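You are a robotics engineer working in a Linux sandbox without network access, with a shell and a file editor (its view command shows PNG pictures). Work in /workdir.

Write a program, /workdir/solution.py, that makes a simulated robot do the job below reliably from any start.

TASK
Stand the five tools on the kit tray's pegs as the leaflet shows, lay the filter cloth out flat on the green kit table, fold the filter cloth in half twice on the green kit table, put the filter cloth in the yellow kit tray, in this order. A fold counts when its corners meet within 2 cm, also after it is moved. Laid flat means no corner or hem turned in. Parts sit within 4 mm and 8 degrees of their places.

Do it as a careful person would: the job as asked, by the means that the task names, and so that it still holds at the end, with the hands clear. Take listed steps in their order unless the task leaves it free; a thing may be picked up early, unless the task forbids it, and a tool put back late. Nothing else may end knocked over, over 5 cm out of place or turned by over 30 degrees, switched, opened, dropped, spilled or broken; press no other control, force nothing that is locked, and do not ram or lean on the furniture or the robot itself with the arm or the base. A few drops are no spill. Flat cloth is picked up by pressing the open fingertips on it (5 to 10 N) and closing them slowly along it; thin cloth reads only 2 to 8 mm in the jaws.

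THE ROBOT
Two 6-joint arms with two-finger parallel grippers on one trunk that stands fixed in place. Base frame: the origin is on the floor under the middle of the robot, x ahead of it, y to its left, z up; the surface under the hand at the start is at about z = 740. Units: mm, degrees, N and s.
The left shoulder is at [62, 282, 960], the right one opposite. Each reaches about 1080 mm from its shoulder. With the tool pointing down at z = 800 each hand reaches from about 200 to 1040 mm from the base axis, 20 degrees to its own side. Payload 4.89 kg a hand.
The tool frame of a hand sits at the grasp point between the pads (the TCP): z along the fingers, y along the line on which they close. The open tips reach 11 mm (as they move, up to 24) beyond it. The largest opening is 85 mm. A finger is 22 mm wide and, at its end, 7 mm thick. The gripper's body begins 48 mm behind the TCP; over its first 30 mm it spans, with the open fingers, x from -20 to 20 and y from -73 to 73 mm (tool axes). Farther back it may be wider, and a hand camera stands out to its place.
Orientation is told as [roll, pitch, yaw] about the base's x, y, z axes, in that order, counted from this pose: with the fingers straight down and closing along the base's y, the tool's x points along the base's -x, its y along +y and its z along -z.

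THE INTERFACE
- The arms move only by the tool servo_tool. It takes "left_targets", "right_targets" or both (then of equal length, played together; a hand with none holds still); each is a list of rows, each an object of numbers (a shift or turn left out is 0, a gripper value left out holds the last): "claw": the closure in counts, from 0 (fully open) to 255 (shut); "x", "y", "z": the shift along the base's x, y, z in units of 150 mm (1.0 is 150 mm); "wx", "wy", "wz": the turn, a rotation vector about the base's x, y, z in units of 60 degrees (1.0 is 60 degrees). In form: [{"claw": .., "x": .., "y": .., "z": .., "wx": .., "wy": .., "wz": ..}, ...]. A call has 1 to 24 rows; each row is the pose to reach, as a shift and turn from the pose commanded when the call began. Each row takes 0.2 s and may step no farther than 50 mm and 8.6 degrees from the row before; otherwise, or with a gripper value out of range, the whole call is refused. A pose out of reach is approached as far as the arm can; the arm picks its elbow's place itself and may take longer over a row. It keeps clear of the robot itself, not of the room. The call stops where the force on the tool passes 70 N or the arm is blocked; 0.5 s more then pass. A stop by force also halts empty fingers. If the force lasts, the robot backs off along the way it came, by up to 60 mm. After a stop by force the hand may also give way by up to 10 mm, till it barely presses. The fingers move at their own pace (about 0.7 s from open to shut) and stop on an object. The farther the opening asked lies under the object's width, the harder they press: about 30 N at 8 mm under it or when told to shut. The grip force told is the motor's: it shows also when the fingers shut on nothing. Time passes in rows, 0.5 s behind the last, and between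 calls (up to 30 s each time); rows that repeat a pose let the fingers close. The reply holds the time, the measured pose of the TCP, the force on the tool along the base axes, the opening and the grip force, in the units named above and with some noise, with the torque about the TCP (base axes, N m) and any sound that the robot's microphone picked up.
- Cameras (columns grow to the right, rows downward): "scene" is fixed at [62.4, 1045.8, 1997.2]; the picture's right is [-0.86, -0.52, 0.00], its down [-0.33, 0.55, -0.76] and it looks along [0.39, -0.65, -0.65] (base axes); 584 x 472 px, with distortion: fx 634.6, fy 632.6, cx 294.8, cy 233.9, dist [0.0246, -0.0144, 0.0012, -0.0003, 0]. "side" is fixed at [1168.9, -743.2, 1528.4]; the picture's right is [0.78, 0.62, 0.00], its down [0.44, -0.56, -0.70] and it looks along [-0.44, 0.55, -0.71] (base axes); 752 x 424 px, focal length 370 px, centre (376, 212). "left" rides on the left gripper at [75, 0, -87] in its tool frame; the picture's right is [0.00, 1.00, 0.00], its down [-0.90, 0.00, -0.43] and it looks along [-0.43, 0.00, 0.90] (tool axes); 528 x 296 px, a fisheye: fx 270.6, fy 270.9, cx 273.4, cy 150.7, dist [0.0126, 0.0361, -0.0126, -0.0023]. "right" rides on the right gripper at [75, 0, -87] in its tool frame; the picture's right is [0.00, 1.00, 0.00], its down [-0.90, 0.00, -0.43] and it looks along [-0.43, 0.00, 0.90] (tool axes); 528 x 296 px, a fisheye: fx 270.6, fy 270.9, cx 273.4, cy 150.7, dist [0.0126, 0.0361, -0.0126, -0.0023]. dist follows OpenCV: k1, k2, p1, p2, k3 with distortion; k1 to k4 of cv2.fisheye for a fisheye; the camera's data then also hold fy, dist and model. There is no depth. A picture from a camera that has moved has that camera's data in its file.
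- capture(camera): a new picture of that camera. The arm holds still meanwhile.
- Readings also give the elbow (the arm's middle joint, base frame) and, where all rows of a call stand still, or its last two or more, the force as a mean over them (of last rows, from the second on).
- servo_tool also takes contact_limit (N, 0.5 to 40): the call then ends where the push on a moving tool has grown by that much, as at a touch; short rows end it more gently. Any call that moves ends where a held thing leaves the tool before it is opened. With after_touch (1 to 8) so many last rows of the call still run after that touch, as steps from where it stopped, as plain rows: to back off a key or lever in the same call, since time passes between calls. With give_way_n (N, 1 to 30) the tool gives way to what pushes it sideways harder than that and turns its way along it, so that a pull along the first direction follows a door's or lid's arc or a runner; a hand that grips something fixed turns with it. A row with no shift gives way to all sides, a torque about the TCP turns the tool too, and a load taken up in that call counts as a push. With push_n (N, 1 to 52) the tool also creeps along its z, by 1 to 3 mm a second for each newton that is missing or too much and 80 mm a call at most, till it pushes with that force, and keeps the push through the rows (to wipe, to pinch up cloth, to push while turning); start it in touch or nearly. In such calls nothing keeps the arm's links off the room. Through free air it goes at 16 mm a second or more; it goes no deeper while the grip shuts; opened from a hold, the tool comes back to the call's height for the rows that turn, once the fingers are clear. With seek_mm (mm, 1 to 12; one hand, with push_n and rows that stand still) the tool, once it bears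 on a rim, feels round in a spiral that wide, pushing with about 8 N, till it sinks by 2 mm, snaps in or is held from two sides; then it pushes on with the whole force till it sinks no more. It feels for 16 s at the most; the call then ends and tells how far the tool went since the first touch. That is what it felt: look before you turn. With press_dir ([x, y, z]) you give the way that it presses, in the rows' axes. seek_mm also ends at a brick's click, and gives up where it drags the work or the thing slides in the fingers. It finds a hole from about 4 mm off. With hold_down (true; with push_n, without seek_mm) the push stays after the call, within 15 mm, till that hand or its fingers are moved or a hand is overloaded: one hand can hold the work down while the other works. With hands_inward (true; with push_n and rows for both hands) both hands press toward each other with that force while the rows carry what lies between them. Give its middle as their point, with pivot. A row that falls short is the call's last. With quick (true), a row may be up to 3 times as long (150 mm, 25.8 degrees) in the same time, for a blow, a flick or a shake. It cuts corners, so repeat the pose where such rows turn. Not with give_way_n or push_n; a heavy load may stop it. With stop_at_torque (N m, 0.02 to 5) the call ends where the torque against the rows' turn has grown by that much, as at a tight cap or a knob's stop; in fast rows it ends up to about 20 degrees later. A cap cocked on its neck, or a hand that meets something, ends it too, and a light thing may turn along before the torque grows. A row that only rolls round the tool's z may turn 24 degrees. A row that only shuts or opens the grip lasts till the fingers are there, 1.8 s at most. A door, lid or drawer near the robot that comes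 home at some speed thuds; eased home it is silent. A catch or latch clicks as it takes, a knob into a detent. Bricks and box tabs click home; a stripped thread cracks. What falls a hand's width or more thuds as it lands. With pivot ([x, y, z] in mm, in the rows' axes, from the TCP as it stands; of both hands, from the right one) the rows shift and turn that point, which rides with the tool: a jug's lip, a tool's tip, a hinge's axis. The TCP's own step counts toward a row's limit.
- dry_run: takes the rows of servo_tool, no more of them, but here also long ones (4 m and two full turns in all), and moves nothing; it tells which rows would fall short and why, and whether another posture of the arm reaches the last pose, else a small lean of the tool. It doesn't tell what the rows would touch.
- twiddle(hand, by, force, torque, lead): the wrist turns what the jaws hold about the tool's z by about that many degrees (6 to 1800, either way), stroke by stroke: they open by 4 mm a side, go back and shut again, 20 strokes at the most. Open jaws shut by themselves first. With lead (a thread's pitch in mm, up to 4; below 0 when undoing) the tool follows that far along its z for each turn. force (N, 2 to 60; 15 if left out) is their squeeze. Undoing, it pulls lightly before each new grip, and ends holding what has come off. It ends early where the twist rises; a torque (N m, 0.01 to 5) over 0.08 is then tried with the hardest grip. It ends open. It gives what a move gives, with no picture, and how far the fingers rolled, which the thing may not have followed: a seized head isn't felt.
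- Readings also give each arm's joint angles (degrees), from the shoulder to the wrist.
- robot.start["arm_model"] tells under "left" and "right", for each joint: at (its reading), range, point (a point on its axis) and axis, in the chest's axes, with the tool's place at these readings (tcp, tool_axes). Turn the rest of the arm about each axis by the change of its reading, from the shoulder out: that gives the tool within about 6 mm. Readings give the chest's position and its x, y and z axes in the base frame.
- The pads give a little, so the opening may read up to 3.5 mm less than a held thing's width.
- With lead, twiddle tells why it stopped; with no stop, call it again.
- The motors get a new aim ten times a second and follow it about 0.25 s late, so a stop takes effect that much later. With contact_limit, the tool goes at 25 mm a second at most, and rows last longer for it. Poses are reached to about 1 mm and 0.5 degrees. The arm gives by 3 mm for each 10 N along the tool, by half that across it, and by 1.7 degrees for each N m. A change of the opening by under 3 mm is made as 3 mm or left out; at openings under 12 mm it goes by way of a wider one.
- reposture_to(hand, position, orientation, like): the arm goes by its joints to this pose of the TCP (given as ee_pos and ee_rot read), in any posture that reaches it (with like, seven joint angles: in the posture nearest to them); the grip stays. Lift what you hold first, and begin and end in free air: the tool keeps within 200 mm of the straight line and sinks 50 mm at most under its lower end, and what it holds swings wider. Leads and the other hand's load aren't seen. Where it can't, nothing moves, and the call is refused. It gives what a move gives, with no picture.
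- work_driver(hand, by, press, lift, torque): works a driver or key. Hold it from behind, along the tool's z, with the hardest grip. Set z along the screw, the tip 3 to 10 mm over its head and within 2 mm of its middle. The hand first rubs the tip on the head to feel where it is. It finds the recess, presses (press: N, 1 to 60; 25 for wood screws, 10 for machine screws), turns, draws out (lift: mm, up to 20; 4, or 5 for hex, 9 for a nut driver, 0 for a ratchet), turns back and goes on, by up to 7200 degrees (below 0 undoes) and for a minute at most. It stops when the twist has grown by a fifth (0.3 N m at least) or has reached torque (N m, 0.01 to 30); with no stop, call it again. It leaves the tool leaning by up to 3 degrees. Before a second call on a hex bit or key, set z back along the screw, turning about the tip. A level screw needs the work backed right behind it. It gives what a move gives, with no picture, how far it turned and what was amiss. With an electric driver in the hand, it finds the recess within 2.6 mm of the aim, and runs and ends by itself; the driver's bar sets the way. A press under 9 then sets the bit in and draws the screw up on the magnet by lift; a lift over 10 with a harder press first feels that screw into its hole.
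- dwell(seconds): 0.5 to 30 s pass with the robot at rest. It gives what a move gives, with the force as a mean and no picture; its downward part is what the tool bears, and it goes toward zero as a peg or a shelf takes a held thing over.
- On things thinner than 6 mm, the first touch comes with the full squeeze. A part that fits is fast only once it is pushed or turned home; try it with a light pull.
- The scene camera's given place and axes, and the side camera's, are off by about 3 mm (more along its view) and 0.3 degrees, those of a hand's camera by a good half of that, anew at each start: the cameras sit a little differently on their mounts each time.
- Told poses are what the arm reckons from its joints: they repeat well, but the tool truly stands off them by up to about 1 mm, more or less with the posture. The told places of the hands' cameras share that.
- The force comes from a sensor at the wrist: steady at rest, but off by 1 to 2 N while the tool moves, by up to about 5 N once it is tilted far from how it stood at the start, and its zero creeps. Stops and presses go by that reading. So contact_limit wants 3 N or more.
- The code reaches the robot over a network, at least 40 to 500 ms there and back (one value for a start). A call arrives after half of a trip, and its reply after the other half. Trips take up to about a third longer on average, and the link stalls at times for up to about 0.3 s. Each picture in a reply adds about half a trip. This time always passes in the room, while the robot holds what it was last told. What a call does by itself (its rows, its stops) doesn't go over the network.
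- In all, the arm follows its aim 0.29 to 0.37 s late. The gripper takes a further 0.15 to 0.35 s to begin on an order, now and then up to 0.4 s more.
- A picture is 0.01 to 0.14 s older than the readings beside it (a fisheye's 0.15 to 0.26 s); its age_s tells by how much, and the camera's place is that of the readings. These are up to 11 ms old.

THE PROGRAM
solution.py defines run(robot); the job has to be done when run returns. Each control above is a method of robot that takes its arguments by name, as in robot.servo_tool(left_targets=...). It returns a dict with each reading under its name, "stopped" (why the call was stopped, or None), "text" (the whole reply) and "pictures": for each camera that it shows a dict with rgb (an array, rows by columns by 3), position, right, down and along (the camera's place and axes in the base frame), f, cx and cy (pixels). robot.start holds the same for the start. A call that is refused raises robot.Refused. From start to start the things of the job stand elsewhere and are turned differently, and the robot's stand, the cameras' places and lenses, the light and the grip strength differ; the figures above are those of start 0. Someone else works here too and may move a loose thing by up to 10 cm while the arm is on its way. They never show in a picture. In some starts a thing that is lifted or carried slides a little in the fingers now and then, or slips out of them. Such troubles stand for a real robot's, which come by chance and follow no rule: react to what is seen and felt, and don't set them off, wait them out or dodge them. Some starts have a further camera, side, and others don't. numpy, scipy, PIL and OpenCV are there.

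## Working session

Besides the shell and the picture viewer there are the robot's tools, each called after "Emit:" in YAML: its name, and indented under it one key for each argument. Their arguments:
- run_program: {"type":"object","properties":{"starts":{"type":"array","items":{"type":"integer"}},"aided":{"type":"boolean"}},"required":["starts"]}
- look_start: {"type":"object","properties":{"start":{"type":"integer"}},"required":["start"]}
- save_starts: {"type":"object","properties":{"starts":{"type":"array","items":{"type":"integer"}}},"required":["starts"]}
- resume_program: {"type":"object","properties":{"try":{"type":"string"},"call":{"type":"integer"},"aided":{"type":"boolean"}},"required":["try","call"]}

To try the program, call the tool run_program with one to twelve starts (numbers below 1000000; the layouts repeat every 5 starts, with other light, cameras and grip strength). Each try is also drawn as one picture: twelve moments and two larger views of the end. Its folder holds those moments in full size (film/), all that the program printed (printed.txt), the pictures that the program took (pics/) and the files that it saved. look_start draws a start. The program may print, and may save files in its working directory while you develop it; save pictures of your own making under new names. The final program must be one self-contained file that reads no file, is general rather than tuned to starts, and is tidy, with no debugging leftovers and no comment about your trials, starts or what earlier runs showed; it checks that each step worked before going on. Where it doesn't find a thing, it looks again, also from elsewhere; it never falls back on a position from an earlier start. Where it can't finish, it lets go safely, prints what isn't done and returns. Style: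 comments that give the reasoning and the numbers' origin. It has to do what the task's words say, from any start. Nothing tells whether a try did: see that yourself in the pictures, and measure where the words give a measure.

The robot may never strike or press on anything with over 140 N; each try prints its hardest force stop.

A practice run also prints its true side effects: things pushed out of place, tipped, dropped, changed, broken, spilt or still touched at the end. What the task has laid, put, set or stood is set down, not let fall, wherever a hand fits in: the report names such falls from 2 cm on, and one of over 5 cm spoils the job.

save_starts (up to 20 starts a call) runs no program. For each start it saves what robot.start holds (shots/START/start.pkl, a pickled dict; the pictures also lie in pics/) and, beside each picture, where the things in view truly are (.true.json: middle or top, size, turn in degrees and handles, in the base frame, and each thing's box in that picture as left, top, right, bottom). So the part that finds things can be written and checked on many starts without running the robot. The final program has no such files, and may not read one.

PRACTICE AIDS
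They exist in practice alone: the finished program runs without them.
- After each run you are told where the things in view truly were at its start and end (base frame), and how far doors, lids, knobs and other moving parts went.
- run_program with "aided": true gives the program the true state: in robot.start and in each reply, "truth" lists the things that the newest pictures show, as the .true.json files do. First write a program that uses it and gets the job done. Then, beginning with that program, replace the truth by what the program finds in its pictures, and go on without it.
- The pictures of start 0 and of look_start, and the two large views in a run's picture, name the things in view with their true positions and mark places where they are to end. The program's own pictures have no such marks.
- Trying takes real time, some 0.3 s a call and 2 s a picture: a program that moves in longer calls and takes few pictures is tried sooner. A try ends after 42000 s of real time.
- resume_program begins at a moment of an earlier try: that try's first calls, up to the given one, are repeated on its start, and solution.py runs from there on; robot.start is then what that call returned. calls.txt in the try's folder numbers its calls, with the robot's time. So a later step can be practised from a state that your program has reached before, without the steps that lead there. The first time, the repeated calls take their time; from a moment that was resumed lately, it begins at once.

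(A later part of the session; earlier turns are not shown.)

```bash
cd /workdir; cat src/45_outline.py src/50_cloth.py
```

```text
# --------------------------------------------------------------------------
# Seeing the cloth.  Its folds hardly show, so all is read from its outline.
# --------------------------------------------------------------------------
# The filter cloth's sides, as measured when it lies flat.
LONG, SHORT = 352.0, 293.0
CELL = 2.0
CELLS = np.stack(np.meshgrid(np.arange(540, 1140, CELL), np.arange(-760, 560, CELL), indexing="ij"), -1)
# A jutting point of the outline: where, which way, and by how many square mm it is off a right-angled corner.
Tip = collections.namedtuple("Tip", "point way flaw")
# A turned-in corner takes away some 300 square mm at least; a wavy hem makes up to 130.
CLEAN = 150.0
# The two hands need this much room to work side by side.
NARROWEST = 190.0


def inside_box(box, points):
    """How deep points lie in a rectangle (x, y, yaw, length, width)."""
    return -box_distance(box[:3], box[3:] / 2, points)


class Outline:
    """The patch of the table that the cloth covers, or the one nearest to a spot if there are several."""

    def __init__(self, bench, pictures, near, height=1.0):
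        seen = np.array([picture.sample(picture.classes, level(CELLS, height)) for picture in pictures])
        pale, other = (np.isin(seen, colours).sum(axis=0) for colours in ([BEIGE, GREY], [BLUE, YELLOW]))
        bare = (seen == GREEN).any(axis=0) | (other >= np.maximum(pale, 1))
        rows, columns = np.moveaxis(np.round((CELLS - GRID[0, 0]) / GRID_STEP).astype(int), -1, 0)
        on_table = bench.top[rows, columns] & (CELLS[..., 0] > bench.front + RIM + 2)
        labels, _ = ndimage.label(ndimage.binary_opening((pale > 0) & ~bare & on_table, np.ones((4, 4))))
        patches = [labels == i for i, size in enumerate(np.bincount(labels.ravel())) if i and size * CELL ** 2 > 3000]
        # The leaflet is as pale as the cloth, but stands at the back of the table, where only the bin may hold that.
        patches = [mask for mask in patches if CELLS[mask][:, 0].mean() < bench.front + 400 or bench.over_bin(CELLS[mask])]
        if not patches:
            raise Trouble("the cloth is not in sight")
        self.mask = min(patches, key=lambda mask: np.linalg.norm(CELLS[mask] - near, axis=1).min())
        self.mask = ndimage.binary_fill_holes(ndimage.binary_dilation(self.mask, iterations=2) & (pale > 0) & ~bare & on_table)
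        self.cells = CELLS[self.mask]
        self.depths = ndimage.distance_transform_edt(self.mask)[self.mask] * CELL
        self.middle = self.cells.mean(axis=0)
        # 1 for cloth, -1 for none, 0 where no picture tells.
        self.votes = np.where(self.mask, 1.0, -1.0 * bare)

    def _fit(self, inside, window, start, steps):
        """Fit a shape, given by how deep points lie inside it; gives its numbers and the area that it gets wrong."""
        near = window & (self.votes != 0)
        points, votes = CELLS[near], self.votes[near]

        def cover(numbers):
            return np.clip(0.5 + inside(numbers, points) / CELL, 0, 1)
        best = climb(lambda numbers: cover(numbers) @ votes, start, steps, 5)
        return best, np.abs(cover(best) - (votes > 0)).sum() * CELL ** 2

    def corner(self, point, way, steps=(4, 4, 8)):
        """The right-angled corner that fits best near a guess."""
        def inside(tip, points):
            return ((tip[:2] - points) @ np.array([heading(tip[2] - 45), heading(tip[2] + 45)]).T).min(axis=-1)
        tip, flaw = self._fit(inside, box_distance(point - 14 * heading(way), 38.0, CELLS) < 0, [*point, way], steps)
        # A tip that is cut off is the plainest sign of a turned-in corner, so it counts twice.
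        return Tip(tip[:2], tip[2], flaw + np.linalg.norm(self.cells - tip[:2], axis=1).min() ** 2)

    def tips(self):
        """The places where cloth fills the least of a circle about the outline."""
        contours, _ = cv2.findContours(self.mask.astype(np.uint8), cv2.RETR_EXTERNAL, cv2.CHAIN_APPROX_NONE)
        columns, rows = max(contours, key=len)[:, 0].T
        disc = cv2.getStructuringElement(cv2.MORPH_ELLIPSE, (31, 31)).astype(np.float32)
        filled = cv2.filter2D((self.votes >= 0).astype(np.float32), -1, disc / disc.sum())[rows, columns]
        filled = np.minimum(filled, 0.05 + cv2.filter2D(self.mask.astype(np.float32), -1, disc / disc.sum())[rows, columns])
        jutting = (filled == ndimage.minimum_filter1d(filled, 31, mode="wrap")) & (filled < 0.43)
        tips = []
        for point in CELLS[rows[jutting], columns[jutting]]:
            if all(dist(point, tip.point) > 20 for tip in tips):
                behind = self.cells[np.linalg.norm(self.cells - point, axis=1) < 40].mean(axis=0)
                tips.append(self.corner(point, bearing(point - behind)))
        return tips

    def rectangle(self):
        """The nearest rectangle: its place, with the yaw of its longer side, its sides, and its four corners."""
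        middle, sides, yaw = cv2.minAreaRect(self.cells.astype(np.float32))
        found, _ = self._fit(inside_box, box_distance(middle, 0.75 * max(sides), CELLS) < 0,
                             [*middle, yaw + 90 * (sides[1] > sides[0]), max(sides), min(sides)], [2, 2, 1, 4, 4])
        return found[:3], found[3:], self._corners_of(found, [(1, 1), (-1, 1), (-1, -1), (1, -1)])

    def square(self):
        """The same rectangle as the robot faces it: its place, with the least yaw, and its depth and width."""
        place, sides, _ = self.rectangle()
        return np.r_[place[:2], wrap(place[2], 90)], sides if abs(wrap(place[2], 180)) < 45 else sides[::-1]

    def hem(self, place, depth):
        """How far to the left and to the right of such a rectangle's middle the cloth reaches along its near side."""
        ahead, aside = (heading(place[2] + turn) @ (self.cells - place[:2]).T for turn in (0, 90))
        aside = aside[ahead < max(-depth / 2, ahead.min()) + 12]
        return aside.max(), aside.min()

    def _corners_of(self, box, signs):
        """A clean corner is fitted for itself; a turned-in one is put where the box has it."""
        guesses = [(from_frame(box, sign * box[3:] / 2), box[2] + bearing(sign)) for sign in signs]
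        return [tip if tip.flaw < 1.5 * CLEAN and dist(tip.point, guess[0]) < 14 else self.corner(*guess, steps=(0, 0, 0))
                for guess, tip in zip(guesses, itertools.starmap(self.corner, guesses))]

    def sides(self):
        """The long straight stretches: their first and last corner and their flaw; the cloth lies to their left."""
        depth, seen = 60.0, []
        for first, last in itertools.permutations(self.tips, 2):
            span = last.point - first.point
            middle = (first.point + last.point) / 2 + depth / 2 * left_of(unit(span))
            strip = np.r_[middle, bearing(span), np.linalg.norm(span), depth]
            if strip[3] < NARROWEST or self.mask[inside_box(strip, CELLS) > 0].mean() < 0.75:
                continue
            window = box_distance(np.r_[from_frame(strip, (0, -35)), strip[2]], strip[3:] / 2 + (60, 20), CELLS) < 0
            strip, flaw = self._fit(inside_box, window, strip, [4, 4, 2, 8, 0])
            if flaw < 2200 and NARROWEST < strip[3] < LONG + 12 and all(dist(strip[:2], other) > 40 for other in seen):
                seen.append(strip[:2])
                yield *self._corners_of(strip, [(-1, -1), (1, -1)]), flaw

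    def notches(self):
        """Where nearly open cloth falls short of its full size: the points of that, the ways out and the depths."""
        place, _, corners = self.rectangle()
        border = [tip.point for tip in corners if tip.flaw > CLEAN]
        border += [from_frame(place, np.multiply(point, (LONG, SHORT)) / 2)
                   for along in (-0.8, 0.0, 0.8) for end in (-1, 1) for point in ((along, end), (end, along))]
        for point in border:
            apart = np.linalg.norm(self.cells - point, axis=1)
            if apart.min() > (5 if any(point is tip.point for tip in corners) else 8):
                yield point, bearing(point - self.cells[apart < apart.min() + 10].mean(axis=0)), apart.min()

# --------------------------------------------------------------------------
# Handling cloth: pinching it up, leading it through the air and laying it down.
# --------------------------------------------------------------------------
# A pinch draws this much cloth up into a ridge.  Its outer finger stands just inside the hem, 8 mm, since a
# finger that comes from outside rides over the cloth; and half its width and 5 mm from the side.
SPAN, HEM, INSET = 40.0, 48.0, 16.0
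# A press begins with the fingertips this far over the table.
HOVER = 4.0
# From this height, at which a pinched hem is still clear of the table, the hands go down and back as far.
SWEEP = 34.0
# A layer of cloth reads 1.2 mm in the jaws, four of them 3 mm or more.
ONE_LAYER = 0.7
LAYERS = (ONE_LAYER, 2.15, 2.5)
# At the table's edge the tips come this near to it, and draw back by this much as they close.
EDGE_GAP, EDGE_RETREAT = 5.0, 4.0
# The wrist's end stop lets the hands lean by 70 degrees there; the opening clears a fold's loop, 25 mm high.
EDGE_LEAN, EDGE_OPENING = 60.0, 66.0
# Cloth that is caught on the bin comes off under about 16 N; the bin, held halfway along, then needs twice that.
TUG, STEADYING = 18.0, 48.0


def around(box, by):
    """The points that lie so far outside a box's walls."""
    return CELLS[np.abs(box_distance(box.place, box.half, CELLS) - by) < CELL / 2]


class ClothHands:
    def __init__(self, bench):
        self.bench = bench
        self.rig = bench.rig
        # For each hand that holds cloth: the point between its fingertips, and its rotation.
        self.held = {}
        # Whether the finger next to the cloth's edge is the one on the tool's +y (1) or -y (-1).
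        self.outer = {}

    def holds(self, hand):
        """Fingers that have lost the cloth may stay a little apart, but no longer squeeze."""
        return self.rig.gap(hand) > ONE_LAYER and self.rig.squeeze(hand) > 1.5

    def plan_grips(self, wishes, span=SPAN, turn=0.0, pivot=None):
        """Cost and rotations of the best way to pinch at {hand: (spot, outer finger's bearing)}.

        The hands may have to `turn` together afterwards, with their middle over `pivot`.
        They lean only about the line on which the fingers close, so that both tips bear on the cloth.
        """
        obstacles = self.bench.obstacles()
        middle = above(np.mean([spot for spot, _ in wishes.values()], axis=0), 0)
        stages = [(middle, yawed(0))] + [(above(pivot, 0), yawed(share * turn)) for share in (0, 0.2, 0.5, 1) if turn]
        options = []
        for hand, (spot, way) in wishes.items():
            options.append([])
            for yaw, lean in itertools.product((way - 90, way + 90), range(-36, 37, 4)):
                pos, rot = tips_at(above(spot + span / 2 * heading(way), 0), facing(yaw, lean), span)
                roll = wrap(yaw - outward(hand, spot) - 10 * SIDE[hand])
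                roll = max(abs(roll), abs(roll + turn))
                room = clearance(obstacles, *hand_spheres(pos, rot, span))
                # In the end the camera had better stand out to the left, away from the tools.
                cost = abs(lean) + 0.05 * roll + 200 * (roll > 150) + 5 * max(15 - room, 0) + 15 * (wrap(yaw + turn) > 0)
                if room > 4 and reach_margin(hand, pos + 50 * UP, rot) > 6:
                    options[-1].append((cost, rot, [(at + turned.apply(pos - middle), turned * rot) for at, turned in stages]))
        for choice in sorted(itertools.product(*options), key=lambda choice: sum(grip[0] for grip in choice))[:500]:
            if len(choice) == 1 or all(arms_apart(*poses) > 16 for poses in zip(choice[0][2], choice[1][2])):
                return sum(grip[0] for grip in choice), {hand: grip[1] for hand, grip in zip(wishes, choice)}
        return np.inf, None

    def press(self, rows, force=6.0):
        """Play up to 20 rows while the fingertips bear on the cloth.  They first stand still, as a press may creep in at 3 mm/s."""
        return self.rig.play({hand: poses[:1] * 4 + poses for hand, poses in rows.items()}, push_n=force, press_dir=[0, 0, -1])

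    def pinch(self, spots, rots, ways=None):
        """Press open fingertips on the cloth and close them on the spots.

        With `ways`, the outer fingers' bearings, the inner fingers stand still and only the hem is drawn in.
        """
        def pose(hand, height, gap):
            back = 0.0 if ways is None else gap / 2 * heading(ways[hand])
            return tips_at(above(spots[hand] + back, height + self.bench.floor(spots[hand])), rots[hand], SPAN)
        stopped = self.rig.follow({hand: [pose(hand, 45, SPAN), pose(hand, HOVER, SPAN)] for hand in spots}, gap=SPAN)
        if stopped:
            raise Trouble(stopped)
        gaps = [*np.linspace(SPAN, 0, 6 if ways is None else 7)]
        # The fingers lag the arm by about a row.
        rows = list(zip([SPAN] + gaps, gaps + [0.0] * (ways is not None)))
        stopped = self.press({hand: [(*pose(hand, HOVER, before), gap) for before, gap in rows] for hand in spots}, 7.0)
        for hand, spot in spots.items():
            self.held[hand] = (above(spot, 3 + self.bench.floor(spot)), rots[hand])
            self.outer[hand] = 1.0 if ways is None else np.sign(tool_axes(rots[hand])[:2, 1] @ heading(ways[hand]))
        if stopped or min(map(self.rig.gap, spots)) < ONE_LAYER:
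            raise Trouble(stopped or "the pinch has missed the cloth")

    def take_edge(self, spots, rots, least):
        """Take cloth that droops over the table's edge by its faces: the lower finger lifts it, the upper comes down on it.

        `rots` are the hands' rotations before they lean, with the fingers closing across the edge.
        """
        rig = self.rig
        leaning = {hand: facing(0, EDGE_LEAN) * rot for hand, rot in rots.items()}

        def pose(hand, back, height, gap=EDGE_OPENING):
            """By where the lower fingertip is."""
            _, across, along = tool_axes(leaning[hand]).T
            tip = above(spots[hand] - (back, 0), height)
            return tip + gap / 2 * np.sign(across[2]) * across - tip_reach(gap) * along, leaning[hand]
        ways = {hand: [(above(spot - (75, 0), 130), rots[hand]), pose(hand, 50, -26)] for hand, spot in spots.items()}
        self.bench.travel({hand: way[0] for hand, way in ways.items()}, EDGE_OPENING)
        # The lower finger draws back a little as it rises, as the cloth's edge does; else it would ruck up the lowest layer.
        shares = np.clip(np.arange(-1, 17) / 15, 0, 1)
        stopped = (rig.follow(ways)
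                   or rig.follow({hand: [pose(hand, 0, -26)] for hand in spots}, speed=90)
                   or rig.play({hand: [(*pose(hand, EDGE_RETREAT * before, 29 * before - 26, EDGE_OPENING * (1 - before)), EDGE_OPENING * (1 - share))
                                       for before, share in zip(shares, shares[1:])] for hand in spots}))
        if stopped or min(map(rig.gap, spots)) < least:
            rig.jaws({hand: 40.0 for hand in spots})
            rig.follow({hand: way[::-1] for hand, way in ways.items()})
            raise Trouble(stopped or "the fingers have missed the cloth at the table's edge")
        self.held = {hand: (above(spot - (EDGE_RETREAT, 0), -3), leaning[hand]) for hand, spot in spots.items()}

    def lift_out(self, cells):
        """Lift the cloth, which covers these cells, out of the bin, while the other hand holds that down by its rim."""
        box = self.bench.bin
        (hand, (point, _)), = self.held.items()
        other = OTHER[hand]
        press = min(around(box, -5), key=lambda at: dist(at, point[:2] + (-60, 120 * SIDE[other]))
                    - 3 * min(np.linalg.norm(cells - at, axis=1).min(), 30))
        # The hand leans away from the other one and bears on an edge of its tips; open, they would fold.
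        way = outward(other, press) - 20 * SIDE[other]
        pose = reaching(other, above(press + 10 * heading(way), box.height + 5), facing(way, 30))
        self.bench.travel({other: pose}, 0.0, lowest=130)
        self.rig.play({other: [(*pose, None)] * 5}, push_n=STEADYING, press_dir=[0, 0, -1], hold_down=True)
        try:
            self.draw_free(hand)
        finally:
            # The first 30 mm only take the press off.
            self.rig.play({other: [(self.rig.pos(other) + rise * UP, pose[1], None) for rise in (30, 60)]})

    def draw_free(self, hand):
        """The cloth may be caught on a wall.  Its pull then tells where, and it is drawn off upward from outside that wall."""
        rig, box = self.rig, self.bench.bin
        point, rot = self.held[hand]
        limit = TUG / 2
        for _ in range(6):
            way = [reaching(hand, at, rot) for at in np.linspace(point, above(point, 410), 8)[1:]]
            stopped = rig.follow({hand: way}, contact_limit=limit)
            self.held[hand] = point, _ = rig.tips(hand), rot
            if not self.holds(hand):
                raise Trouble("the cloth has slipped from the fingers")
            if not stopped:
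                return
            taut = rig.steady_force(hand)
            self.lead({hand: (point - 30 * UP, rot)})
            pull = taut - rig.steady_force(hand)
            print("pull", pull, point)  # DBG
            if pull[2] < -2:
                snag = (point + pull * (TABLE_Z + box.height / 2 - point[2]) / pull[2])[:2]
                overs = (np.r_[at, point[2] - 30] for at in sorted(around(box, 30), key=lambda at: dist(at, snag)))
                over = next(at for at in overs if arms_apart(**{**rig.aim, hand: reaching(hand, at, rot)}) > 12)
                print("snag", snag, over)  # DBG
                self.lead({hand: (over, rot)})
                limit = TUG
            point, _ = self.held[hand]
        raise Beyond("the cloth is caught in its bin")

    def middle(self):
        return np.mean([point[:2] for point, _ in self.held.values()], axis=0)

    def station(self, middle, height, across=None, rots=None):
        """The holding hands about a middle, as far apart as they are; `across` is the bearing from right to left."""
        half = np.zeros(2) if len(self.held) == 1 else (self.held["left"][0] - self.held["right"][0])[:2] / 2
        half = half if across is None else np.linalg.norm(half) * heading(across)
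        return {hand: (above(middle + SIDE[hand] * half, height), (rots or {}).get(hand, rot))
                for hand, (_, rot) in self.held.items()}

    def lead(self, *stations, speed=200.0):
        """Take the cloth through some stations; two hands swing round each other and so keep it taut."""
        paths = {hand: [] for hand in self.held}
        for goal in stations:
            first, last = (np.array([station[hand][0] for hand in paths]) for station in (self.held, goal))
            turn = max(np.degrees((goal[hand][1] * self.held[hand][1].inv()).magnitude()) for hand in paths)
            count = 1 + int(max(np.linalg.norm(last - first, axis=1).max() / (0.2 * speed), turn / 7.5))
            for share in np.arange(1, count + 1) / count:
                points = first + (last - first) * share
                if len(paths) == 2:
                    width = dist(*first) + (dist(*last) - dist(*first)) * share
                    points = points.mean(axis=0) + (points - points.mean(axis=0)) * width / dist(*points)
                for hand, point in zip(paths, points):
                    paths[hand].append(reaching(hand, point, between(self.held[hand], goal[hand], share)[1]))
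            self.held = dict(goal)
        stopped = self.rig.follow(paths, speed=245, gap=0.0)
        if stopped or not all(map(self.holds, paths)):
            raise Trouble(stopped or "the cloth has slipped from the fingers")

    def width(self):
        return dist(self.held["left"][0], self.held["right"][0])

    def stretch(self, most):
        """Draw the hands apart until the cloth pulls back."""
        across = unit(self.held["left"][0] - self.held["right"][0])
        before, step = dist(*map(self.rig.pos, HANDS)), (most - self.width()) / 2 * across
        self.rig.follow({hand: [(self.rig.aim[hand][0] + SIDE[hand] * step, self.rig.aim[hand][1])] for hand in HANDS},
                        speed=20, contact_limit=3.5)
        # The stop comes a little late, by some 3 mm for each hand.
        gained = (dist(*map(self.rig.pos, HANDS)) - before) / 2 - 3
        self.held = {hand: (point + SIDE[hand] * gained * across, rot) for hand, (point, rot) in self.held.items()}

    def touch_down(self, way, end, hanging, rots=None, low=10.0, flatter=1.0):
        """Lay hanging cloth out toward a bearing.

        The hands go ahead faster than they sink, which sweeps the lower edge back before it can tuck under.
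        """
        steps = ((hanging + 52, hanging + 25), (hanging - 8, hanging - 14), (24, low + 13), (0, low))
        stations = [self.station(end - flatter * back * heading(way), height, rots=rots) for back, height in steps]
        height = max(min(hanging + 30, 330), *(point[2] - TABLE_Z for point, _ in self.held.values()))
        self.lead(self.station(self.middle(), height), stations[0])
        self.lead(*stations[1:], speed=170)

    def rise(self, hands, by=55.0):
        for hand in hands:
            self.held.pop(hand, None)
        poses = {hand: (self.rig.aim[hand][0] + by * UP, self.rig.aim[hand][1]) for hand in hands}
        self.rig.follow({hand: [(pos, within_reach(hand, pos, rot))] for hand, (pos, rot) in poses.items()})

    def release(self, *hands):
        self.rig.jaws({hand: 55.0 for hand in hands})
        self.rise(hands, 70.0)

    def unpinch(self, span=SPAN + 4):
        """Undo a pinch: the fingers open while they press, which smooths the ridge out.  The inner ones stand still."""
        gaps = [None, *np.linspace(0, span, 1 + int(span / 7))[1:], span]
        rows = {}
        for hand in self.held:
            pos, rot = self.rig.aim[hand]
            out = np.r_[unit(self.outer[hand] * tool_axes(rot)[:2, 1]), 0.0]
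            rows[hand] = [(pos + out * (before or 0.0) / 2, rot, gap) for before, gap in zip([0.0] + gaps, gaps)]
        self.press(rows, 5.0)
        self.rise(list(rows))

    def settle(self, way):
        """End a laying toward a bearing.

        The pinched hem hangs straight down.  A short way back sweeps it outward, and the fingers spread that slack too.
        """
        self.lead(self.station(self.middle() - SWEEP * heading(way), 5), speed=80)
        self.unpinch(SPAN + SWEEP + 6)

    def wipe(self, hand, spot, way, rot, length):
        """One finger holds the cloth down.  The other, just clear of it, turns back what lies in its way and presses that flat."""
        def pose(gap, clear=1.5):
            tilted = facing(0, np.degrees(np.arctan2(clear, gap + 7)), way) * rot
            return tips_at(above(spot + gap / 2 * heading(way), HOVER), tilted, min(gap, SPAN))
        gaps = [*np.linspace(12, length, int(length / 6)), length]
        self.bench.travel_alone(hand, *pose(gaps[0]), gap=gaps[0])
        rows = [(*pose(before), gap) for before, gap in zip(gaps[:1] + gaps, gaps)] + [(*pose(length, -1.0), length)] * 4
        self.press({hand: rows}, 5.0)
        self.rise([hand])

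    def sweep_off(self, way):
        """Let go of a fold; the rear finger pushes it over, so that it falls ahead and not back on the cloth."""
        self.rig.jaws({hand: 22.0 for hand in self.held})
        ahead = np.r_[42 * heading(way), 3.0]
        self.rig.follow({hand: [reaching(hand, point + ahead + rise * UP, rot) for rise in (0, 45)]
                         for hand, (point, rot) in self.held.items()}, speed=150)
        self.held = {}

    def slide(self, spots, start, goal, rots, gap=0.0):
        """Press fingertips on the cloth, and draw it over the table from one place (x, y, yaw) to another."""
        by, turn = (goal - start)[:2], goal[2] - start[2]
        shares = np.r_[np.linspace(0, 1, 2 + min(int(max(np.linalg.norm(by) / 12, abs(turn) / 4)), 17)), 1.0]
        rows = {}
        for hand, spot in spots.items():
            turns = [yawed(share * turn) for share in shares]
            points = [above(start[:2] + share * by, HOVER) + turned.apply([*(spot - start[:2]), 0]) for share, turned in zip(shares, turns)]
            # The hand leans throughout by as much as the farthest point asks.
            far, turned = max(zip(points, turns), key=lambda pair: dist(pair[0], arm_base(hand)))
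            rot = turned.inv() * reaching(hand, far + 40 * UP, turned * rots[hand])[1]
            rows[hand] = [(*tips_at(point, turned * rot, gap), None) for point, turned in zip(points, turns)]
        self.bench.travel({hand: poses[0][:2] for hand, poses in rows.items()}, gap)
        self.press(rows)
        self.rise(list(rows))
```

```bash
cd /workdir; cat src/55_clothwork.py src/60_run.py
```

```text
# --------------------------------------------------------------------------
# The cloth's steps.  Hung from two points, the cloth sheds every fold that the fingers don't hold,
# and the table's edge combs it out.  So each laying shows better places to take it for the next.
# --------------------------------------------------------------------------
# The cloth's sides after 0, 1 and 2 folds.
FOLDED = [[(LONG, SHORT)], [(SHORT, LONG / 2), (LONG, SHORT / 2)], [(LONG / 2, SHORT / 2)]]
# The flaw of a stack of corners that are about 17 mm apart.
FANNED = 250.0
# A corner that is taken along its bisector is held this far from its tip.
EAR = 55.0
# Upright and side by side, the hands reach this far ahead.
UPRIGHT_REACH = 875.0
# The open cloth keeps this far from the table's edge, so that its near corners show and can be pinched.
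MARGIN = 20.0
# At the table's edge the cameras stand out to the sides, and the wrists lean apart.
APART = {hand: facing(-90 * SIDE[hand], 8) for hand in HANDS}
# Folded once and twice, the cloth stands out this far over the table's edge and droops by less than 10 mm.
OVERHANGS = (26.0, 32.0)


def corner_grip(tip, end):
    """The spot and the outer finger's bearing for a corner at the first (-1) or last (1) end of an edge, or alone (0)."""
    way = tip.way - 45 * end
    return tip.point - (HEM if end else EAR) * heading(way) - end * INSET * heading(way + 90), way


class ClothWork:
    def __init__(self, bench):
        self.bench = bench
        self.rig = bench.rig
        self.hands = ClothHands(bench)
        self.near = None
        self.in_bin = True
        # Where the bin stood, and whether it still has to make room.
        self.bin_home = None
        self.cramped = True
        # How many folds have been made since the cloth was seen flat.
        self.folds = 0
        # Which way the sides now face by which it was held, back to the last laying that opened it further.
        self.tried = []
        # The share of the cloth that lay open at each look, and what was done to it since it was last laid.
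        self.shares = []
        self.wiped = []
        self.drawn_in = 0
        self.turned = 0

    def tray_side(self):
        return self.bench.tray.solid(self.bench.tray.place)[..., 1].max()

    def lane(self):
        """Where the cloth is hung up to be opened: midway between tray and bin, and not left of the robot."""
        box = self.bench.bin
        y = 0.0 if box.place is None else (self.tray_side() + box.solid(box.place)[..., 1].min()) / 2
        return np.array([self.bench.front + 100, min(y, 0.0)])

    # ---- looking ----

    def overview(self, follow=2):
        """The outline from as close as the cloth's size allows, by two views in which the fingers hide different parts.

        The views are moved after the cloth up to `follow` times.
        """
        bench, pictures = self.bench, []
        ahead, aside, height = ((100, 95, 280), (-10, 70, 215), (20, 50, 150))[self.folds]
        x = np.clip(self.near[0] + ahead, bench.front + 100, bench.front + 145)
        hand = "left" if self.near[1] > 60 else "right"
        for side in (-1, 1):
            pos = above((x, self.near[1] + side * aside), height)
            bench.travel_alone(hand, pos, within_reach(hand, pos, facing(30 * side, -14)), gap=0.0)
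            pictures.append(self.rig.picture(hand))
        if hand == "right":
            bench.gauge_front(pictures[0])
        bench.follow_boxes(pictures)
        outline = Outline(bench, pictures, self.near, bench.floor(self.near) + 1 + 3 * self.folds)
        if not follow:
            return outline
        off, self.near = abs(outline.middle[1] - self.near[1]), outline.middle
        return outline if off < 100 else self.overview(follow - 1)

    def search(self):
        """Find the cloth anywhere on the table, by what it hides at the height of a heap's girth."""
        bench = self.bench
        near = self.near if self.near is not None else bench.heap[0][:2] if bench.heap is not None else MEETING
        try:
            outline = Outline(bench, bench.look_over(2), near, 25.0)
        except Trouble:
            outline = Outline(bench, bench.look_over(len(LOOKOUTS)), near)
        self.near, self.in_bin = outline.middle, bench.over_bin(outline.cells)
        return outline

    def folds_seen(self, outline):
        """Whether the outline is that of the cloth flat or neatly folded, as it should be by now."""
        _, sides, corners = outline.rectangle()
        excess = min(sides - FOLDED[self.folds], key=np.linalg.norm)
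        fill = len(outline.cells) * CELL ** 2 / sides.prod()
        print("folds", self.folds, "excess", excess, "fill %.3f" % fill, "flaws", [int(c.flaw) for c in corners], _)  # DBG
        outside = box_distance(self.bench.tray.place, self.bench.tray.half, outline.cells)
        on_wall = outside.min() < -3 and outside.max() > 3
        # Halves that miss each other by 20 mm make a side 10 mm too long.
        return (np.abs(excess).max() < 9 and fill > (0.96 if self.folds else 0.975) and not on_wall
                and max(tip.flaw for tip in corners) < (FANNED if self.folds else CLEAN))

    # ---- taking hold ----

    def plan_corners(self, corners, turn=0.0):
        wishes = {hand: corner_grip(*corner) for hand, corner in corners.items()}
        # Both fingers have to stand on the bare table, and a tip at its edge is only where the cloth hangs over.
        points = np.array([spot + out * heading(way) for spot, way in wishes.values() for out in (0, SPAN)])
        nearest = min(*points[:, 0], *(tip.point[0] for tip, _ in corners.values()))
        if nearest < self.bench.front + 6 or self.bench.room(points).min() < 20:
            return np.inf, None
        return self.hands.plan_grips(wishes, turn=turn, pivot=self.lane())

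    def take_corners(self, corners, turn=0.0):
        """Pinch {hand: (tip, end)}, after a last look at each from close by."""
        _, rots = self.plan_corners(corners, turn)
        self.bench.travel({hand: reaching(hand, above(tip.point - 25 * heading(tip.way), 60), rots[hand], MAX_GAP)
                           for hand, (tip, _) in corners.items()}, MAX_GAP)
        spots, ways = {}, {}
        for hand, (tip, end) in corners.items():
            outline = Outline(self.bench, [self.rig.picture(hand)], tip.point)
            seen = outline.corner(tip.point, tip.way)
            print(hand, "corner", tip.point, int(tip.way), int(tip.flaw), "->", seen.point, int(seen.way), int(seen.flaw))  # DBG
            if np.linalg.norm(outline.cells - tip.point, axis=1).min() > 45:
                raise Trouble("the cloth is no longer where it was")
            if seen.flaw > 1.5 * CLEAN or dist(seen.point, tip.point) > 10:
                seen = tip
            spots[hand], ways[hand] = corner_grip(tip._replace(point=seen.point), end)
        self.hands.pinch(spots, rots, ways)

    def take_heap(self):
        """Take a fold of the heap, as high up as there is one, and well away from any wall under it."""
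        bench, outline = self.bench, self.search()
        bench.heap = None
        hand = "left" if outline.middle[1] > -120 else "right"
        cells, depth = outline.cells, outline.depths
        walls = np.min([box_distance(place, half, cells) for place, half, _ in bench.obstacles()], axis=0)
        far = np.linalg.norm(cells - arm_base(hand)[:2], axis=1) - 890
        spot = cells[np.argmax(np.minimum(depth, 45) + 2 * np.minimum(walls, 50) - 0.3 * np.maximum(far, 0))]
        rot = reaching(hand, above(spot, 100), facing(outward(hand, spot)))[1]
        bench.travel_alone(hand, *tips_at(above(spot, 100), rot), gap=52.0, lowest=130)
        picture = self.rig.picture(hand)
        seen = picture.sample(picture.classes, level(cells[depth > depth.max() / 2][None], 25))
        print("heap bare", np.isin(seen, [GREEN, BLUE]).sum() / max((seen != HIDDEN).sum(), 1))  # DBG
        if np.isin(seen, [GREEN, BLUE]).sum() > 0.2 * (seen != HIDDEN).sum():
            raise Trouble("the cloth is no longer where it was")
        for height in (40.0, 20.0):
            self.rig.move(hand, *tips_at(above(spot, height), rot), contact_limit=TOUCH)
            self.rig.jaws({hand: 0.0})
            if self.rig.gap(hand) > ONE_LAYER:
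                # On a thick fold the fingers stop at a light squeeze; shut anew from close by, they give their full one.
                if self.rig.squeeze(hand) < 18:
                    self.rig.jaws({hand: self.rig.gap(hand) + 4.5})
                    self.rig.jaws({hand: 0.0})
                self.hands.held[hand], self.hands.outer[hand] = (above(spot, height), rot), 1.0
                break
            self.rig.jaws({hand: 52.0})
        else:
            self.hands.pinch({hand: spot}, {hand: rot})
        if self.in_bin:
            self.hands.lift_out(cells)
            self.in_bin = False

    def empty_bin(self):
        self.bench.gauge_box(self.bench.bin)
        if self.bin_home is None:
            self.bin_home = self.bench.bin.place
        self.take_heap()

    def make_room(self):
        """The open cloth barely fits between tray and bin, so the bin waits at the table's left end meanwhile."""
        bench = self.bench
        if bench.bin.place is not None:
            aside = min(GRID[bench.top][:, 1].max() - 30 - bench.bin.half[1], 400.0)
            bench.slide_bin(np.array([bench.front + 360, aside, 0.0]))
        self.cramped = False

    def put_bin_back(self):
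        return self.bin_home is None or self.bench.slide_bin(self.bin_home)

    # ---- opening it ----

    def lay_in_line(self):
        """The one holding hand lays the cloth out along the table's front, toward the tray."""
        hand, = self.hands.held
        end = np.array([self.bench.front + 130, self.tray_side() + 110])
        self.bench.park(OTHER[hand])
        self.hands.touch_down(-90, end, 400.0, rots={hand: facing(0)}, low=14.0, flatter=1.2)
        self.hands.release(hand)
        self.near, self.tried, self.drawn_in, self.folds = end + (0, 140), [], 0, 0

    def lay_open(self, way, side):
        """Hang the cloth between the hands, and lay it out away from the robot (0) or toward it (180).

        `side` is the length of the side that they hold, or None if it is no whole side.
        """
        hands, front, y = self.hands, self.bench.front, self.lane()[1]
        turn = yawed(90 - bearing(hands.held["left"][0] - hands.held["right"][0]))
        rots = {hand: turn * rot for hand, (_, rot) in hands.held.items()}
        height = LONG + SHORT - (side or SHORT) - HEM + 22
        hands.lead(hands.station(self.lane(), 0.85 * height), hands.station(self.lane(), height, 90, rots))
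        if side is None or hands.width() < side - 2 * INSET - 7:
            hands.stretch(max(LONG, hands.width() + 10))
        depth = LONG + SHORT - (side or (LONG if hands.width() > SHORT else SHORT))
        self.near, self.wiped, self.drawn_in = np.array([front + MARGIN + depth / 2, y]), [], 0

        def free(x):
            """Whether the hands, which may lean, can open there."""
            return all(clearance(self.bench.obstacles(), *hand_spheres(*tips_at(point, rot, SPAN), SPAN)) > 12
                       for point, rot in hands.station(np.array([x + SPAN / 2 + 6, y]), 0).values())
        if way:
            hands.touch_down(way, np.array([front + MARGIN + HEM + 6, y]), depth - HEM, low=SWEEP)
        else:
            far = max(itertools.takewhile(free, np.linspace(front + 100, UPRIGHT_REACH, 15)), default=front + 100)
            steps = ((front - 35, depth - HEM), (front - 40, 80), (far, SWEEP))
            hands.lead(*(hands.station(np.array([x, y]), height) for x, height in steps))
        hands.settle(way)

    def relay(self, outline):
        """Lay the cloth anew by the best two places to hold it; gives whether there are any.

        Costs are in square mm of flaw.  A straight stretch as long as a side is most likely a free edge, above all
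        where it last hung lowest; any other one is a fold or ends in a hem, but is better than two mere tips.
        A hem only falls open when the opposite side is held, so each side gets its turn.
        """
        holds = []
        for first, last, flaw in outline.sides():
            length = dist(first.point, last.point)
            side = LONG if length > SHORT + 8 else SHORT
            miss = abs(side - length)
            holds.append((15 * min(miss, 40) + 3 * miss + 0.3 * flaw, (first, -1), (last, 1), side if miss < 16 else None))
        for first, last in itertools.permutations(outline.tips, 2):
            length = dist(corner_grip(first, 0)[0], corner_grip(last, 0)[0])
            if length > NARROWEST and left_of(last.point - first.point) @ (outline.middle - first.point) > -25:
                holds.append((1900 - 2 * length, (first, 0), (last, 0), None))
        plans = []
        for (cost, first, last, side), way in itertools.product(holds, (0, 180)):
            out = bearing(last[0].point - first[0].point) - 90
            apart = np.abs(wrap(out - np.array(self.tried)))
            cost += 3 * np.sum(180 - apart[-1:]) + 500 * np.sum(apart[:-1] < 45)
            if abs(wrap(way - out)) < 105:
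                corners = dict(zip(HANDS if way else HANDS[::-1], (first, last)))
                plans.append((cost + first[0].flaw + last[0].flaw + 0.5 * way, corners, out, way, side))
        plans.sort(key=lambda plan: plan[0])
        print("plans", *[(int(p[0]), *[p[1][h][0].point.astype(int).tolist() for h in HANDS], p[1]["left"][1], *p[3:]) for p in plans[:4]])  # DBG
        for _, corners, out, way, side in plans:
            turn = wrap(way - out)
            if self.plan_corners(corners, turn)[0] < 200:
                self.tried.append(out)
                self.take_corners(corners, turn)
                self.lay_open(way, side)
                self.tried = [out + turn for out in self.tried]
                return True
        return False

    def smooth(self, outline):
        """Wipe out corners and hems that are turned in by too little to fall open; gives whether there were any.

        A place is wiped again only if the last time has changed it.
        """
        count = len(self.wiped)
        for point, way, depth in outline.notches():
            before = [old if i < count else depth for i, (other, old) in enumerate(self.wiped) if dist(point, other) < 50]
            if depth > 45 or len(self.wiped) > min(count + 1, 7) or before and abs(before[-1] - depth) < 3:
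                continue
            # The flap's tip lies twice as far in as its crease.
            length, spot = min(2 * depth + 26, 80.0), point - (2 * depth + 37) * heading(way)
            cost, rots = min((self.hands.plan_grips({hand: (spot, way)}, length) for hand in HANDS), key=lambda plan: plan[0])
            print("wipe", point, int(way), int(depth), cost)  # DBG
            if rots:
                self.wiped.append((point, depth))
                (hand, rot), = rots.items()
                self.hands.wipe(hand, spot, way, rot, length)
        return len(self.wiped) > count

    def draw_in(self, outline):
        """Slide cloth that hangs over the table's edge onto the table, by its far corners; gives whether it did."""
        front, cells = self.bench.front, outline.cells
        cut, inner = cells[cells[:, 0] < front + 10, 1], cells[outline.depths > min(35, 0.8 * outline.depths.max())]
        if len(cut) < 8 or self.drawn_in == 2:
            return False
        # How far it hangs over follows from its far side and its full depth; a tip does so by half its width at most.
        depth = LONG if self.drawn_in or np.ptp(cells[:, 1]) < (LONG + SHORT) / 2 else SHORT
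        by = np.array([MARGIN + np.clip(front + depth - cells[:, 0].max(), 0, min(np.ptp(cut) / 2, 45)), 0.0])
        spots = {hand: inner[np.argmax(inner @ (1, SIDE[hand]))] for hand in HANDS}
        if spots["left"][1] - spots["right"][1] < NARROWEST - 20:
            spots = {"right": inner[np.argmax(inner[:, 0] - np.abs(inner[:, 1] - cut.mean()))]}
        print("draw in", by, spots)  # DBG
        self.hands.slide(spots, np.zeros(3), np.r_[by, 0], {hand: facing(-90) for hand in spots})
        self.near, self.drawn_in = self.near + by, self.drawn_in + 1
        return True

    def open_further(self, outline):
        share = len(outline.cells) * CELL ** 2 / (LONG * SHORT)
        if self.draw_in(outline) or share > 0.87 and (self.smooth(outline) or self.turned < 2 and self.turn_over(outline)):
            return
        self.turned = 0
        if share > max(self.shares, default=0.0) + 0.04:
            self.tried = self.tried[-1:]
        self.shares.append(share)
        # Folds that four layings have not undone are shaken up by a fresh start.
        stuck = len(self.shares) > 4 and max(self.shares[-4:]) < min(max(self.shares[:-4]) + 0.02, 0.87)
        if stuck or not self.relay(outline):
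            self.shares = []
            self.take_heap()

    # ---- folding and stowing ----

    def take_side(self, outline):
        """Slide the side that is to be folded over out over the table's edge, and take it there by its faces.

        That is the near side of the open cloth, or the left end of the folded one.  Gives the cloth's place and its depth.
        """
        hands, front = self.hands, self.bench.front
        place, (depth, width) = outline.square()
        if self.folds == 1 and depth < width:
            place[2], depth, width = place[2] - 90, width, depth
        # The right hand's camera has to pass the tools on their pegs.
        self.near = np.array([front - OVERHANGS[0] + depth / 2, self.tray_side() + 145 + width / 2])
        ends = dict(zip(HANDS, outline.hem(place, depth)))
        # One layer wrinkles unless it is pulled by its near corners.  Two are stiff enough to be turned on the spot,
        # by hands on a diagonal, since one straight behind the other would touch its wrist.
        spots = {hand: (-SIDE[hand] * depth / 4 if self.folds else 40 - depth / 2, ends[hand] - SIDE[hand] * 25) for hand in HANDS}
        for _ in range(3):
            rots = {hand: yawed(place[2]) * (facing(45 - 45 * SIDE[hand]) if self.folds else APART[hand]) for hand in HANDS}
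            hands.slide({hand: from_frame(place, spots[hand]) for hand in HANDS}, place, np.r_[self.near, 0], rots, 30.0 * self.folds)
            place, (shown, _) = self.overview(follow=0).square()
            place[:2] = from_frame(place, ((shown - depth) / 2, 0))
            print("slid", place - np.r_[self.near, 0], shown, _)  # DBG
            if abs(place[0] - self.near[0]) + abs(place[2]) * np.radians(width / 2) < 5:
                break
        else:
            raise Trouble("the cloth does not slide to the table's edge")
        ys = {hand: from_frame(place, (-depth / 2, ends[hand] - SIDE[hand] * (INSET + 3)))[1] for hand in HANDS}
        hands.take_edge({hand: np.array([front - EDGE_GAP, y]) for hand, y in ys.items()}, APART, LAYERS[self.folds])
        return place, depth

    def over(self, spot, height, lean=0.0):
        """A station of the hands that hold a side by its faces."""
        return self.hands.station(np.asarray(spot), height, rots={hand: facing(0, lean) * rot for hand, rot in APART.items()})

    def turn_over(self, outline):
        """What is turned under can't be wiped out, so the near side is lifted and laid out beyond the far one.

        Gives whether that side is straight enough to be taken.
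        """
        hands, front = self.hands, self.bench.front
        place, (depth, _) = outline.square()
        if abs(place[2]) > 25 or np.ptp(outline.hem(place, depth)) < NARROWEST:
            return False
        self.turned += 1
        place, depth = self.take_side(outline)
        self.near, self.wiped, self.drawn_in = np.array([front + MARGIN + depth / 2, place[1]]), [], 0
        steps = ((-5, 25, 50), (30, 0.6 * depth, 20), (-35, depth + 10, 0), (-40, 80, 0),
                 (MARGIN + depth - 19, 24, 0), (MARGIN + depth - 16, 12, 0))
        hands.lead(*(self.over((front + ahead, place[1]), height, lean) for ahead, height, lean in steps))
        hands.sweep_off(0)
        return True

    def fold(self, outline):
        """One end is laid over on the other.  No corner hangs free meanwhile, and no pinch crumples the layers apart."""
        hands = self.hands
        place, depth = self.take_side(outline)
        half = dist(hands.middle(), place[:2])
        self.folds, self.near = self.folds + 1, from_frame(place, (depth / 4, 0))
        # The crease forms under the top of the arc.  The bend under the fingers takes up some 16 mm.
        arc = [self.over(from_frame(place, (ahead, 0)), height, lean) for ahead, height, lean in (
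            (4 - half, 25, 50), (-0.55 * half, 0.7 * half, 20), (0, half, 0),
            (0.55 * half, 0.6 * half, 0), (half - 19, 24, 0), (half - 16, 12, 0))]
        hands.lead(*arc[:3], speed=120)
        hands.lead(*arc[3:], speed=120)
        hands.sweep_off(place[2])

    def stow(self, outline):
        """The fold is slid out over the table's edge and taken by its faces, so that no layer can shift.

        Hung up, the layers would flare apart.  So the cloth is drawn over the table and the tray's left wall like a trailer.
        """
        bench, hands, tray = self.bench, self.hands, self.bench.tray.place
        place, (depth, _) = outline.square()
        grip, trailing = np.array([bench.front - EDGE_GAP, self.tray_side() + 300]), depth - OVERHANGS[1] + EDGE_GAP
        hands.slide({"right": place[:2]}, place, np.r_[grip + (trailing - depth / 2, 0), 0], {"right": facing(place[2])}, 70.0)
        hands.take_edge({"right": grip}, {"right": facing(-90)}, LAYERS[2])
        # Pulled sideways at one edge, a sheet turns about the point two thirds of the way across it.
        arm = 2 / 3 * depth
        stations = [hands.station(grip + (arm - EDGE_RETREAT, 0) - arm * heading(turn), 20, rots={"right": facing(turn - 90)})
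                    for turn in np.linspace(0, 90 + tray[2], 5)]
        wall = bench.tray.half[1]
        # The bend under the fingers takes up some 18 mm.
        steps = [(wall + 90, 25), (wall + 20, 66), (wall - 20, 66), (wall - 100, 42), (depth / 2 - trailing + 18, 20)]
        stations += [hands.station(from_frame(tray, (COMPARTMENT[0], aside)), height, rots={"right": facing(tray[2])})
                     for aside, height in steps]
        self.near = from_frame(tray, COMPARTMENT)
        hands.lead(*stations, speed=150)
        hands.sweep_off(tray[2] - 90)

    # ---- the whole step ----

    def recover(self):
        """Hands on the table let go; of hands in the air, one keeps the cloth, to lay it out anew."""
        rig, hands = self.rig, self.hands
        hands.held = {hand: (rig.tips(hand), rig.rot(hand)) for hand in hands.held}
        if any(point[2] > TABLE_Z + 18 for point, _ in hands.held.values()):
            keeper = next(filter(hands.holds, hands.held), None)
            for hand in set(hands.held) - {keeper}:
                hands.release(hand)
            if keeper and self.in_bin:
                rig.move(keeper, *reaching(keeper, above(self.near, 90), facing(outward(keeper, self.near))), contact_limit=TUG)
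                hands.release(keeper)
        elif hands.held:
            hands.unpinch()
        if not hands.held:
            self.search()

    def advance(self):
        """Look at the cloth and take it one step on; gives whether it is seen folded in the tray."""
        if self.in_bin:
            self.empty_bin()
        if self.hands.held:
            self.lay_in_line()
        if self.cramped:
            self.make_room()
        outline = self.overview()
        if self.bench.over_bin(outline.middle):
            self.in_bin = True
        elif not self.folds_seen(outline):
            if self.folds:
                self.folds = 0
                raise Trouble("the fold has come out askew")
            self.open_further(outline)
        elif self.folds == 2 and self.bench.floor(outline.middle):
            return True
        else:
            (self.fold if self.folds < 2 else self.stow)(outline)
        return False

    def finish(self):
        """Lay the cloth flat, fold it twice and stow it; gives whether that worked."""
        troubled, in_vain = False, 0
        for _ in range(45):
            try:
                if troubled:
                    self.recover()
                troubled = False
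                if self.advance():
                    return True
            except Trouble as trouble:
                print(f"filter cloth: {trouble}")
                troubled = True
                in_vain += isinstance(trouble, Beyond)
                if in_vain == 3:
                    break
        return False

# --------------------------------------------------------------------------
# The job.
# --------------------------------------------------------------------------
def free_hands(rig):
    """Lower what a hand may still hold, and let go."""
    for hand in HANDS:
        if rig.squeeze(hand) > 1.5 and rig.gap(hand) > ONE_LAYER:
            rig.move(hand, above(rig.pos(hand), 30), speed=25, contact_limit=TOUCH)
            rig.jaws({hand: min(rig.gap(hand) + 30, MAX_GAP)})


def run(robot):
    bench = Bench(Rig(robot))
    tool_work, cloth_work = ToolWork(bench), ClothWork(bench)
    off_their_pegs, stowed, tidy = bench.tools, False, False
    try:
        try:
            bench.survey()
        except Trouble:
            bench.survey(len(LOOKOUTS))
        off_their_pegs = tool_work.stand_all()
        stowed = cloth_work.finish()
        off_their_pegs = tool_work.misplaced()
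    except Trouble as trouble:
        print(f"giving up: {trouble}")
    try:
        free_hands(bench.rig)
        tidy = cloth_work.put_bin_back()
        bench.travel(PARKED)
    except Trouble as trouble:
        print(f"the hands are not clear: {trouble}")
    for tool in off_their_pegs:
        print(f"not done: the {tool.name} is not seen on its peg")
    if not stowed:
        print("not done: the filter cloth is not seen folded in the tray")
    if not tidy:
        print("not done: the cloth bin is not seen back in its place")
```

```bash
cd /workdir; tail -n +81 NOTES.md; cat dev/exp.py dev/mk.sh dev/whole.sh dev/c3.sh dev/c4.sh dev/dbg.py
```

```text
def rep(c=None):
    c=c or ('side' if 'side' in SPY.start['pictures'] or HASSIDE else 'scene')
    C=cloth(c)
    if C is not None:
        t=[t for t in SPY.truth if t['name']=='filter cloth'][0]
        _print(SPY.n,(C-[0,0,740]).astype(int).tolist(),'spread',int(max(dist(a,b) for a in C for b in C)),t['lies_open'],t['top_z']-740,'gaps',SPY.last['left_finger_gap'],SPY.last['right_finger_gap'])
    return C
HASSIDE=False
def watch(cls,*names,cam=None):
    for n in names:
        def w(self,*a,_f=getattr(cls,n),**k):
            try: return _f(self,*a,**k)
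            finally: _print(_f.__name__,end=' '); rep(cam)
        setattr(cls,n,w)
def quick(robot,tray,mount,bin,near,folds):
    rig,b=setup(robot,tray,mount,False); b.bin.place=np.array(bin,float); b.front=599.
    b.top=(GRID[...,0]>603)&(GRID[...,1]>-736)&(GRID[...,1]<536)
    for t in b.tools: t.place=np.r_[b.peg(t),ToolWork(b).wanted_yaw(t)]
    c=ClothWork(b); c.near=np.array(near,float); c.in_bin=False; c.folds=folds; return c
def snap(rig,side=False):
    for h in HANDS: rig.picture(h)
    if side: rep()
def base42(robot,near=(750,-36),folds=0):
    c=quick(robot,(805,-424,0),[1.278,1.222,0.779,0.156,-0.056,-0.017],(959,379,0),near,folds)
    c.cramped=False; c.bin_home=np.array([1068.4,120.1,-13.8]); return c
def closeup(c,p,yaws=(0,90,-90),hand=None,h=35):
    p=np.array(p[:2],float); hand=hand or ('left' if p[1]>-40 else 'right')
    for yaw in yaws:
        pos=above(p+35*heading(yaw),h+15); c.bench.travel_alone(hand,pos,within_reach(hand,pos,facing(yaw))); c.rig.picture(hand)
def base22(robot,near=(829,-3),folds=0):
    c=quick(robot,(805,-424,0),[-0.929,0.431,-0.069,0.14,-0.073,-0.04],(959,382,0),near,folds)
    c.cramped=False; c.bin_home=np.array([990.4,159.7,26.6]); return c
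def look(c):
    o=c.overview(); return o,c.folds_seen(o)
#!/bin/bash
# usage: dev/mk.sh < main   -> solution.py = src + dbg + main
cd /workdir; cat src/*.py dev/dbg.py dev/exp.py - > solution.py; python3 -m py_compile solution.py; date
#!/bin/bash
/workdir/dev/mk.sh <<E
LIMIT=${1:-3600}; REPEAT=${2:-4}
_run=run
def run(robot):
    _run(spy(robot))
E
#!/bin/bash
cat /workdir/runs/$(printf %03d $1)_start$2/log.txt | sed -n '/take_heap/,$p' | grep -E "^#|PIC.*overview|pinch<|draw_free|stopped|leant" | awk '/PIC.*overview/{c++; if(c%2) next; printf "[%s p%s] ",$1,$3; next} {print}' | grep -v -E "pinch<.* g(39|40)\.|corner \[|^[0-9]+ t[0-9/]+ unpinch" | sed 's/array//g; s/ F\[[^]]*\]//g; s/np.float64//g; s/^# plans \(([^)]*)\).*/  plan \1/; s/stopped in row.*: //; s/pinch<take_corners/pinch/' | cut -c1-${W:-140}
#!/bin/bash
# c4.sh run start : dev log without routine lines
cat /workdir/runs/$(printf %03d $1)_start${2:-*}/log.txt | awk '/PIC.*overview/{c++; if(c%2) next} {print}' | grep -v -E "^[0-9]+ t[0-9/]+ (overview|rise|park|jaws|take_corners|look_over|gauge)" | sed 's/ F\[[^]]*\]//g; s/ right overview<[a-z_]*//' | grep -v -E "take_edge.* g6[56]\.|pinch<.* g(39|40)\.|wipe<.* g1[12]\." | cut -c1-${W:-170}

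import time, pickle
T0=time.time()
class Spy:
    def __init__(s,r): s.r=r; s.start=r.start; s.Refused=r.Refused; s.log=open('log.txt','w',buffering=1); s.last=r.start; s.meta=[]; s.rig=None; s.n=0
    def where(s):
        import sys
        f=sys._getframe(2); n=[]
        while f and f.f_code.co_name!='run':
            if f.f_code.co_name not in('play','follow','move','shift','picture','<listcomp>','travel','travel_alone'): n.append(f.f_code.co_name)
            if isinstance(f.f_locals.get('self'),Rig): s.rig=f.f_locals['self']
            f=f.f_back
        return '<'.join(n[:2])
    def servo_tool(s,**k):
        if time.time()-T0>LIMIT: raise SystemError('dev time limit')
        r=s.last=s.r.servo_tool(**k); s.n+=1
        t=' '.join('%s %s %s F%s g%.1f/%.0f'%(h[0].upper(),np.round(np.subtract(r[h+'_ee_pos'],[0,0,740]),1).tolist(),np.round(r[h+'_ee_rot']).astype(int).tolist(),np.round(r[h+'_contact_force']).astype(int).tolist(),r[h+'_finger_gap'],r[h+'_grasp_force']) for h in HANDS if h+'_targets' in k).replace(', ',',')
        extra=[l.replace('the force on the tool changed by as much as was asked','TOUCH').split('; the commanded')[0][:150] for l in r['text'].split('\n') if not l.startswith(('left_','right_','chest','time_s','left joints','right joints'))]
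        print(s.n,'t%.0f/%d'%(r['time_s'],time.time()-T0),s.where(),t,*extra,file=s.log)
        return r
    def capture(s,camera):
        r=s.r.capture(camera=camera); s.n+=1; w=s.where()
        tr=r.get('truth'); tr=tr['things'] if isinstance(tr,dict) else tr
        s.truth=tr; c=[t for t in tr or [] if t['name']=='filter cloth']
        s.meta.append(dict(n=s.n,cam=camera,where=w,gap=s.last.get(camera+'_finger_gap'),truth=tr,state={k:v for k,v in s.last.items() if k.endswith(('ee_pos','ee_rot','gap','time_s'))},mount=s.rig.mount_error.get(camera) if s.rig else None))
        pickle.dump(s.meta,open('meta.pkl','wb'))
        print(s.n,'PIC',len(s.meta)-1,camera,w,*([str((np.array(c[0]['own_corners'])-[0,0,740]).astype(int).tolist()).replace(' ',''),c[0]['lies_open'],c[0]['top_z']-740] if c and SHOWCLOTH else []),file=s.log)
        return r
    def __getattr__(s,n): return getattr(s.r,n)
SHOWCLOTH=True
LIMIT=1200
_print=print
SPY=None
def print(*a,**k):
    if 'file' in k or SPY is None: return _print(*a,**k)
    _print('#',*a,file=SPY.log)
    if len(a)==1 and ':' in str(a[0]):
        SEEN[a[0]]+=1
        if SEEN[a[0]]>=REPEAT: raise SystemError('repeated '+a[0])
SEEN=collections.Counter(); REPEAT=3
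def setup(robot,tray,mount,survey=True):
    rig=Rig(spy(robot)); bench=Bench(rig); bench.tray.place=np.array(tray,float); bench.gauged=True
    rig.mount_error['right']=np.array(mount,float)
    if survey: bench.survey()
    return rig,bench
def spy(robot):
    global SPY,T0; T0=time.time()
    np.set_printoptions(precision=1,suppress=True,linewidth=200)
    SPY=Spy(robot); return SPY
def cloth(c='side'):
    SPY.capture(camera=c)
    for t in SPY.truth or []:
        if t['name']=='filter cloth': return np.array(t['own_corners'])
```

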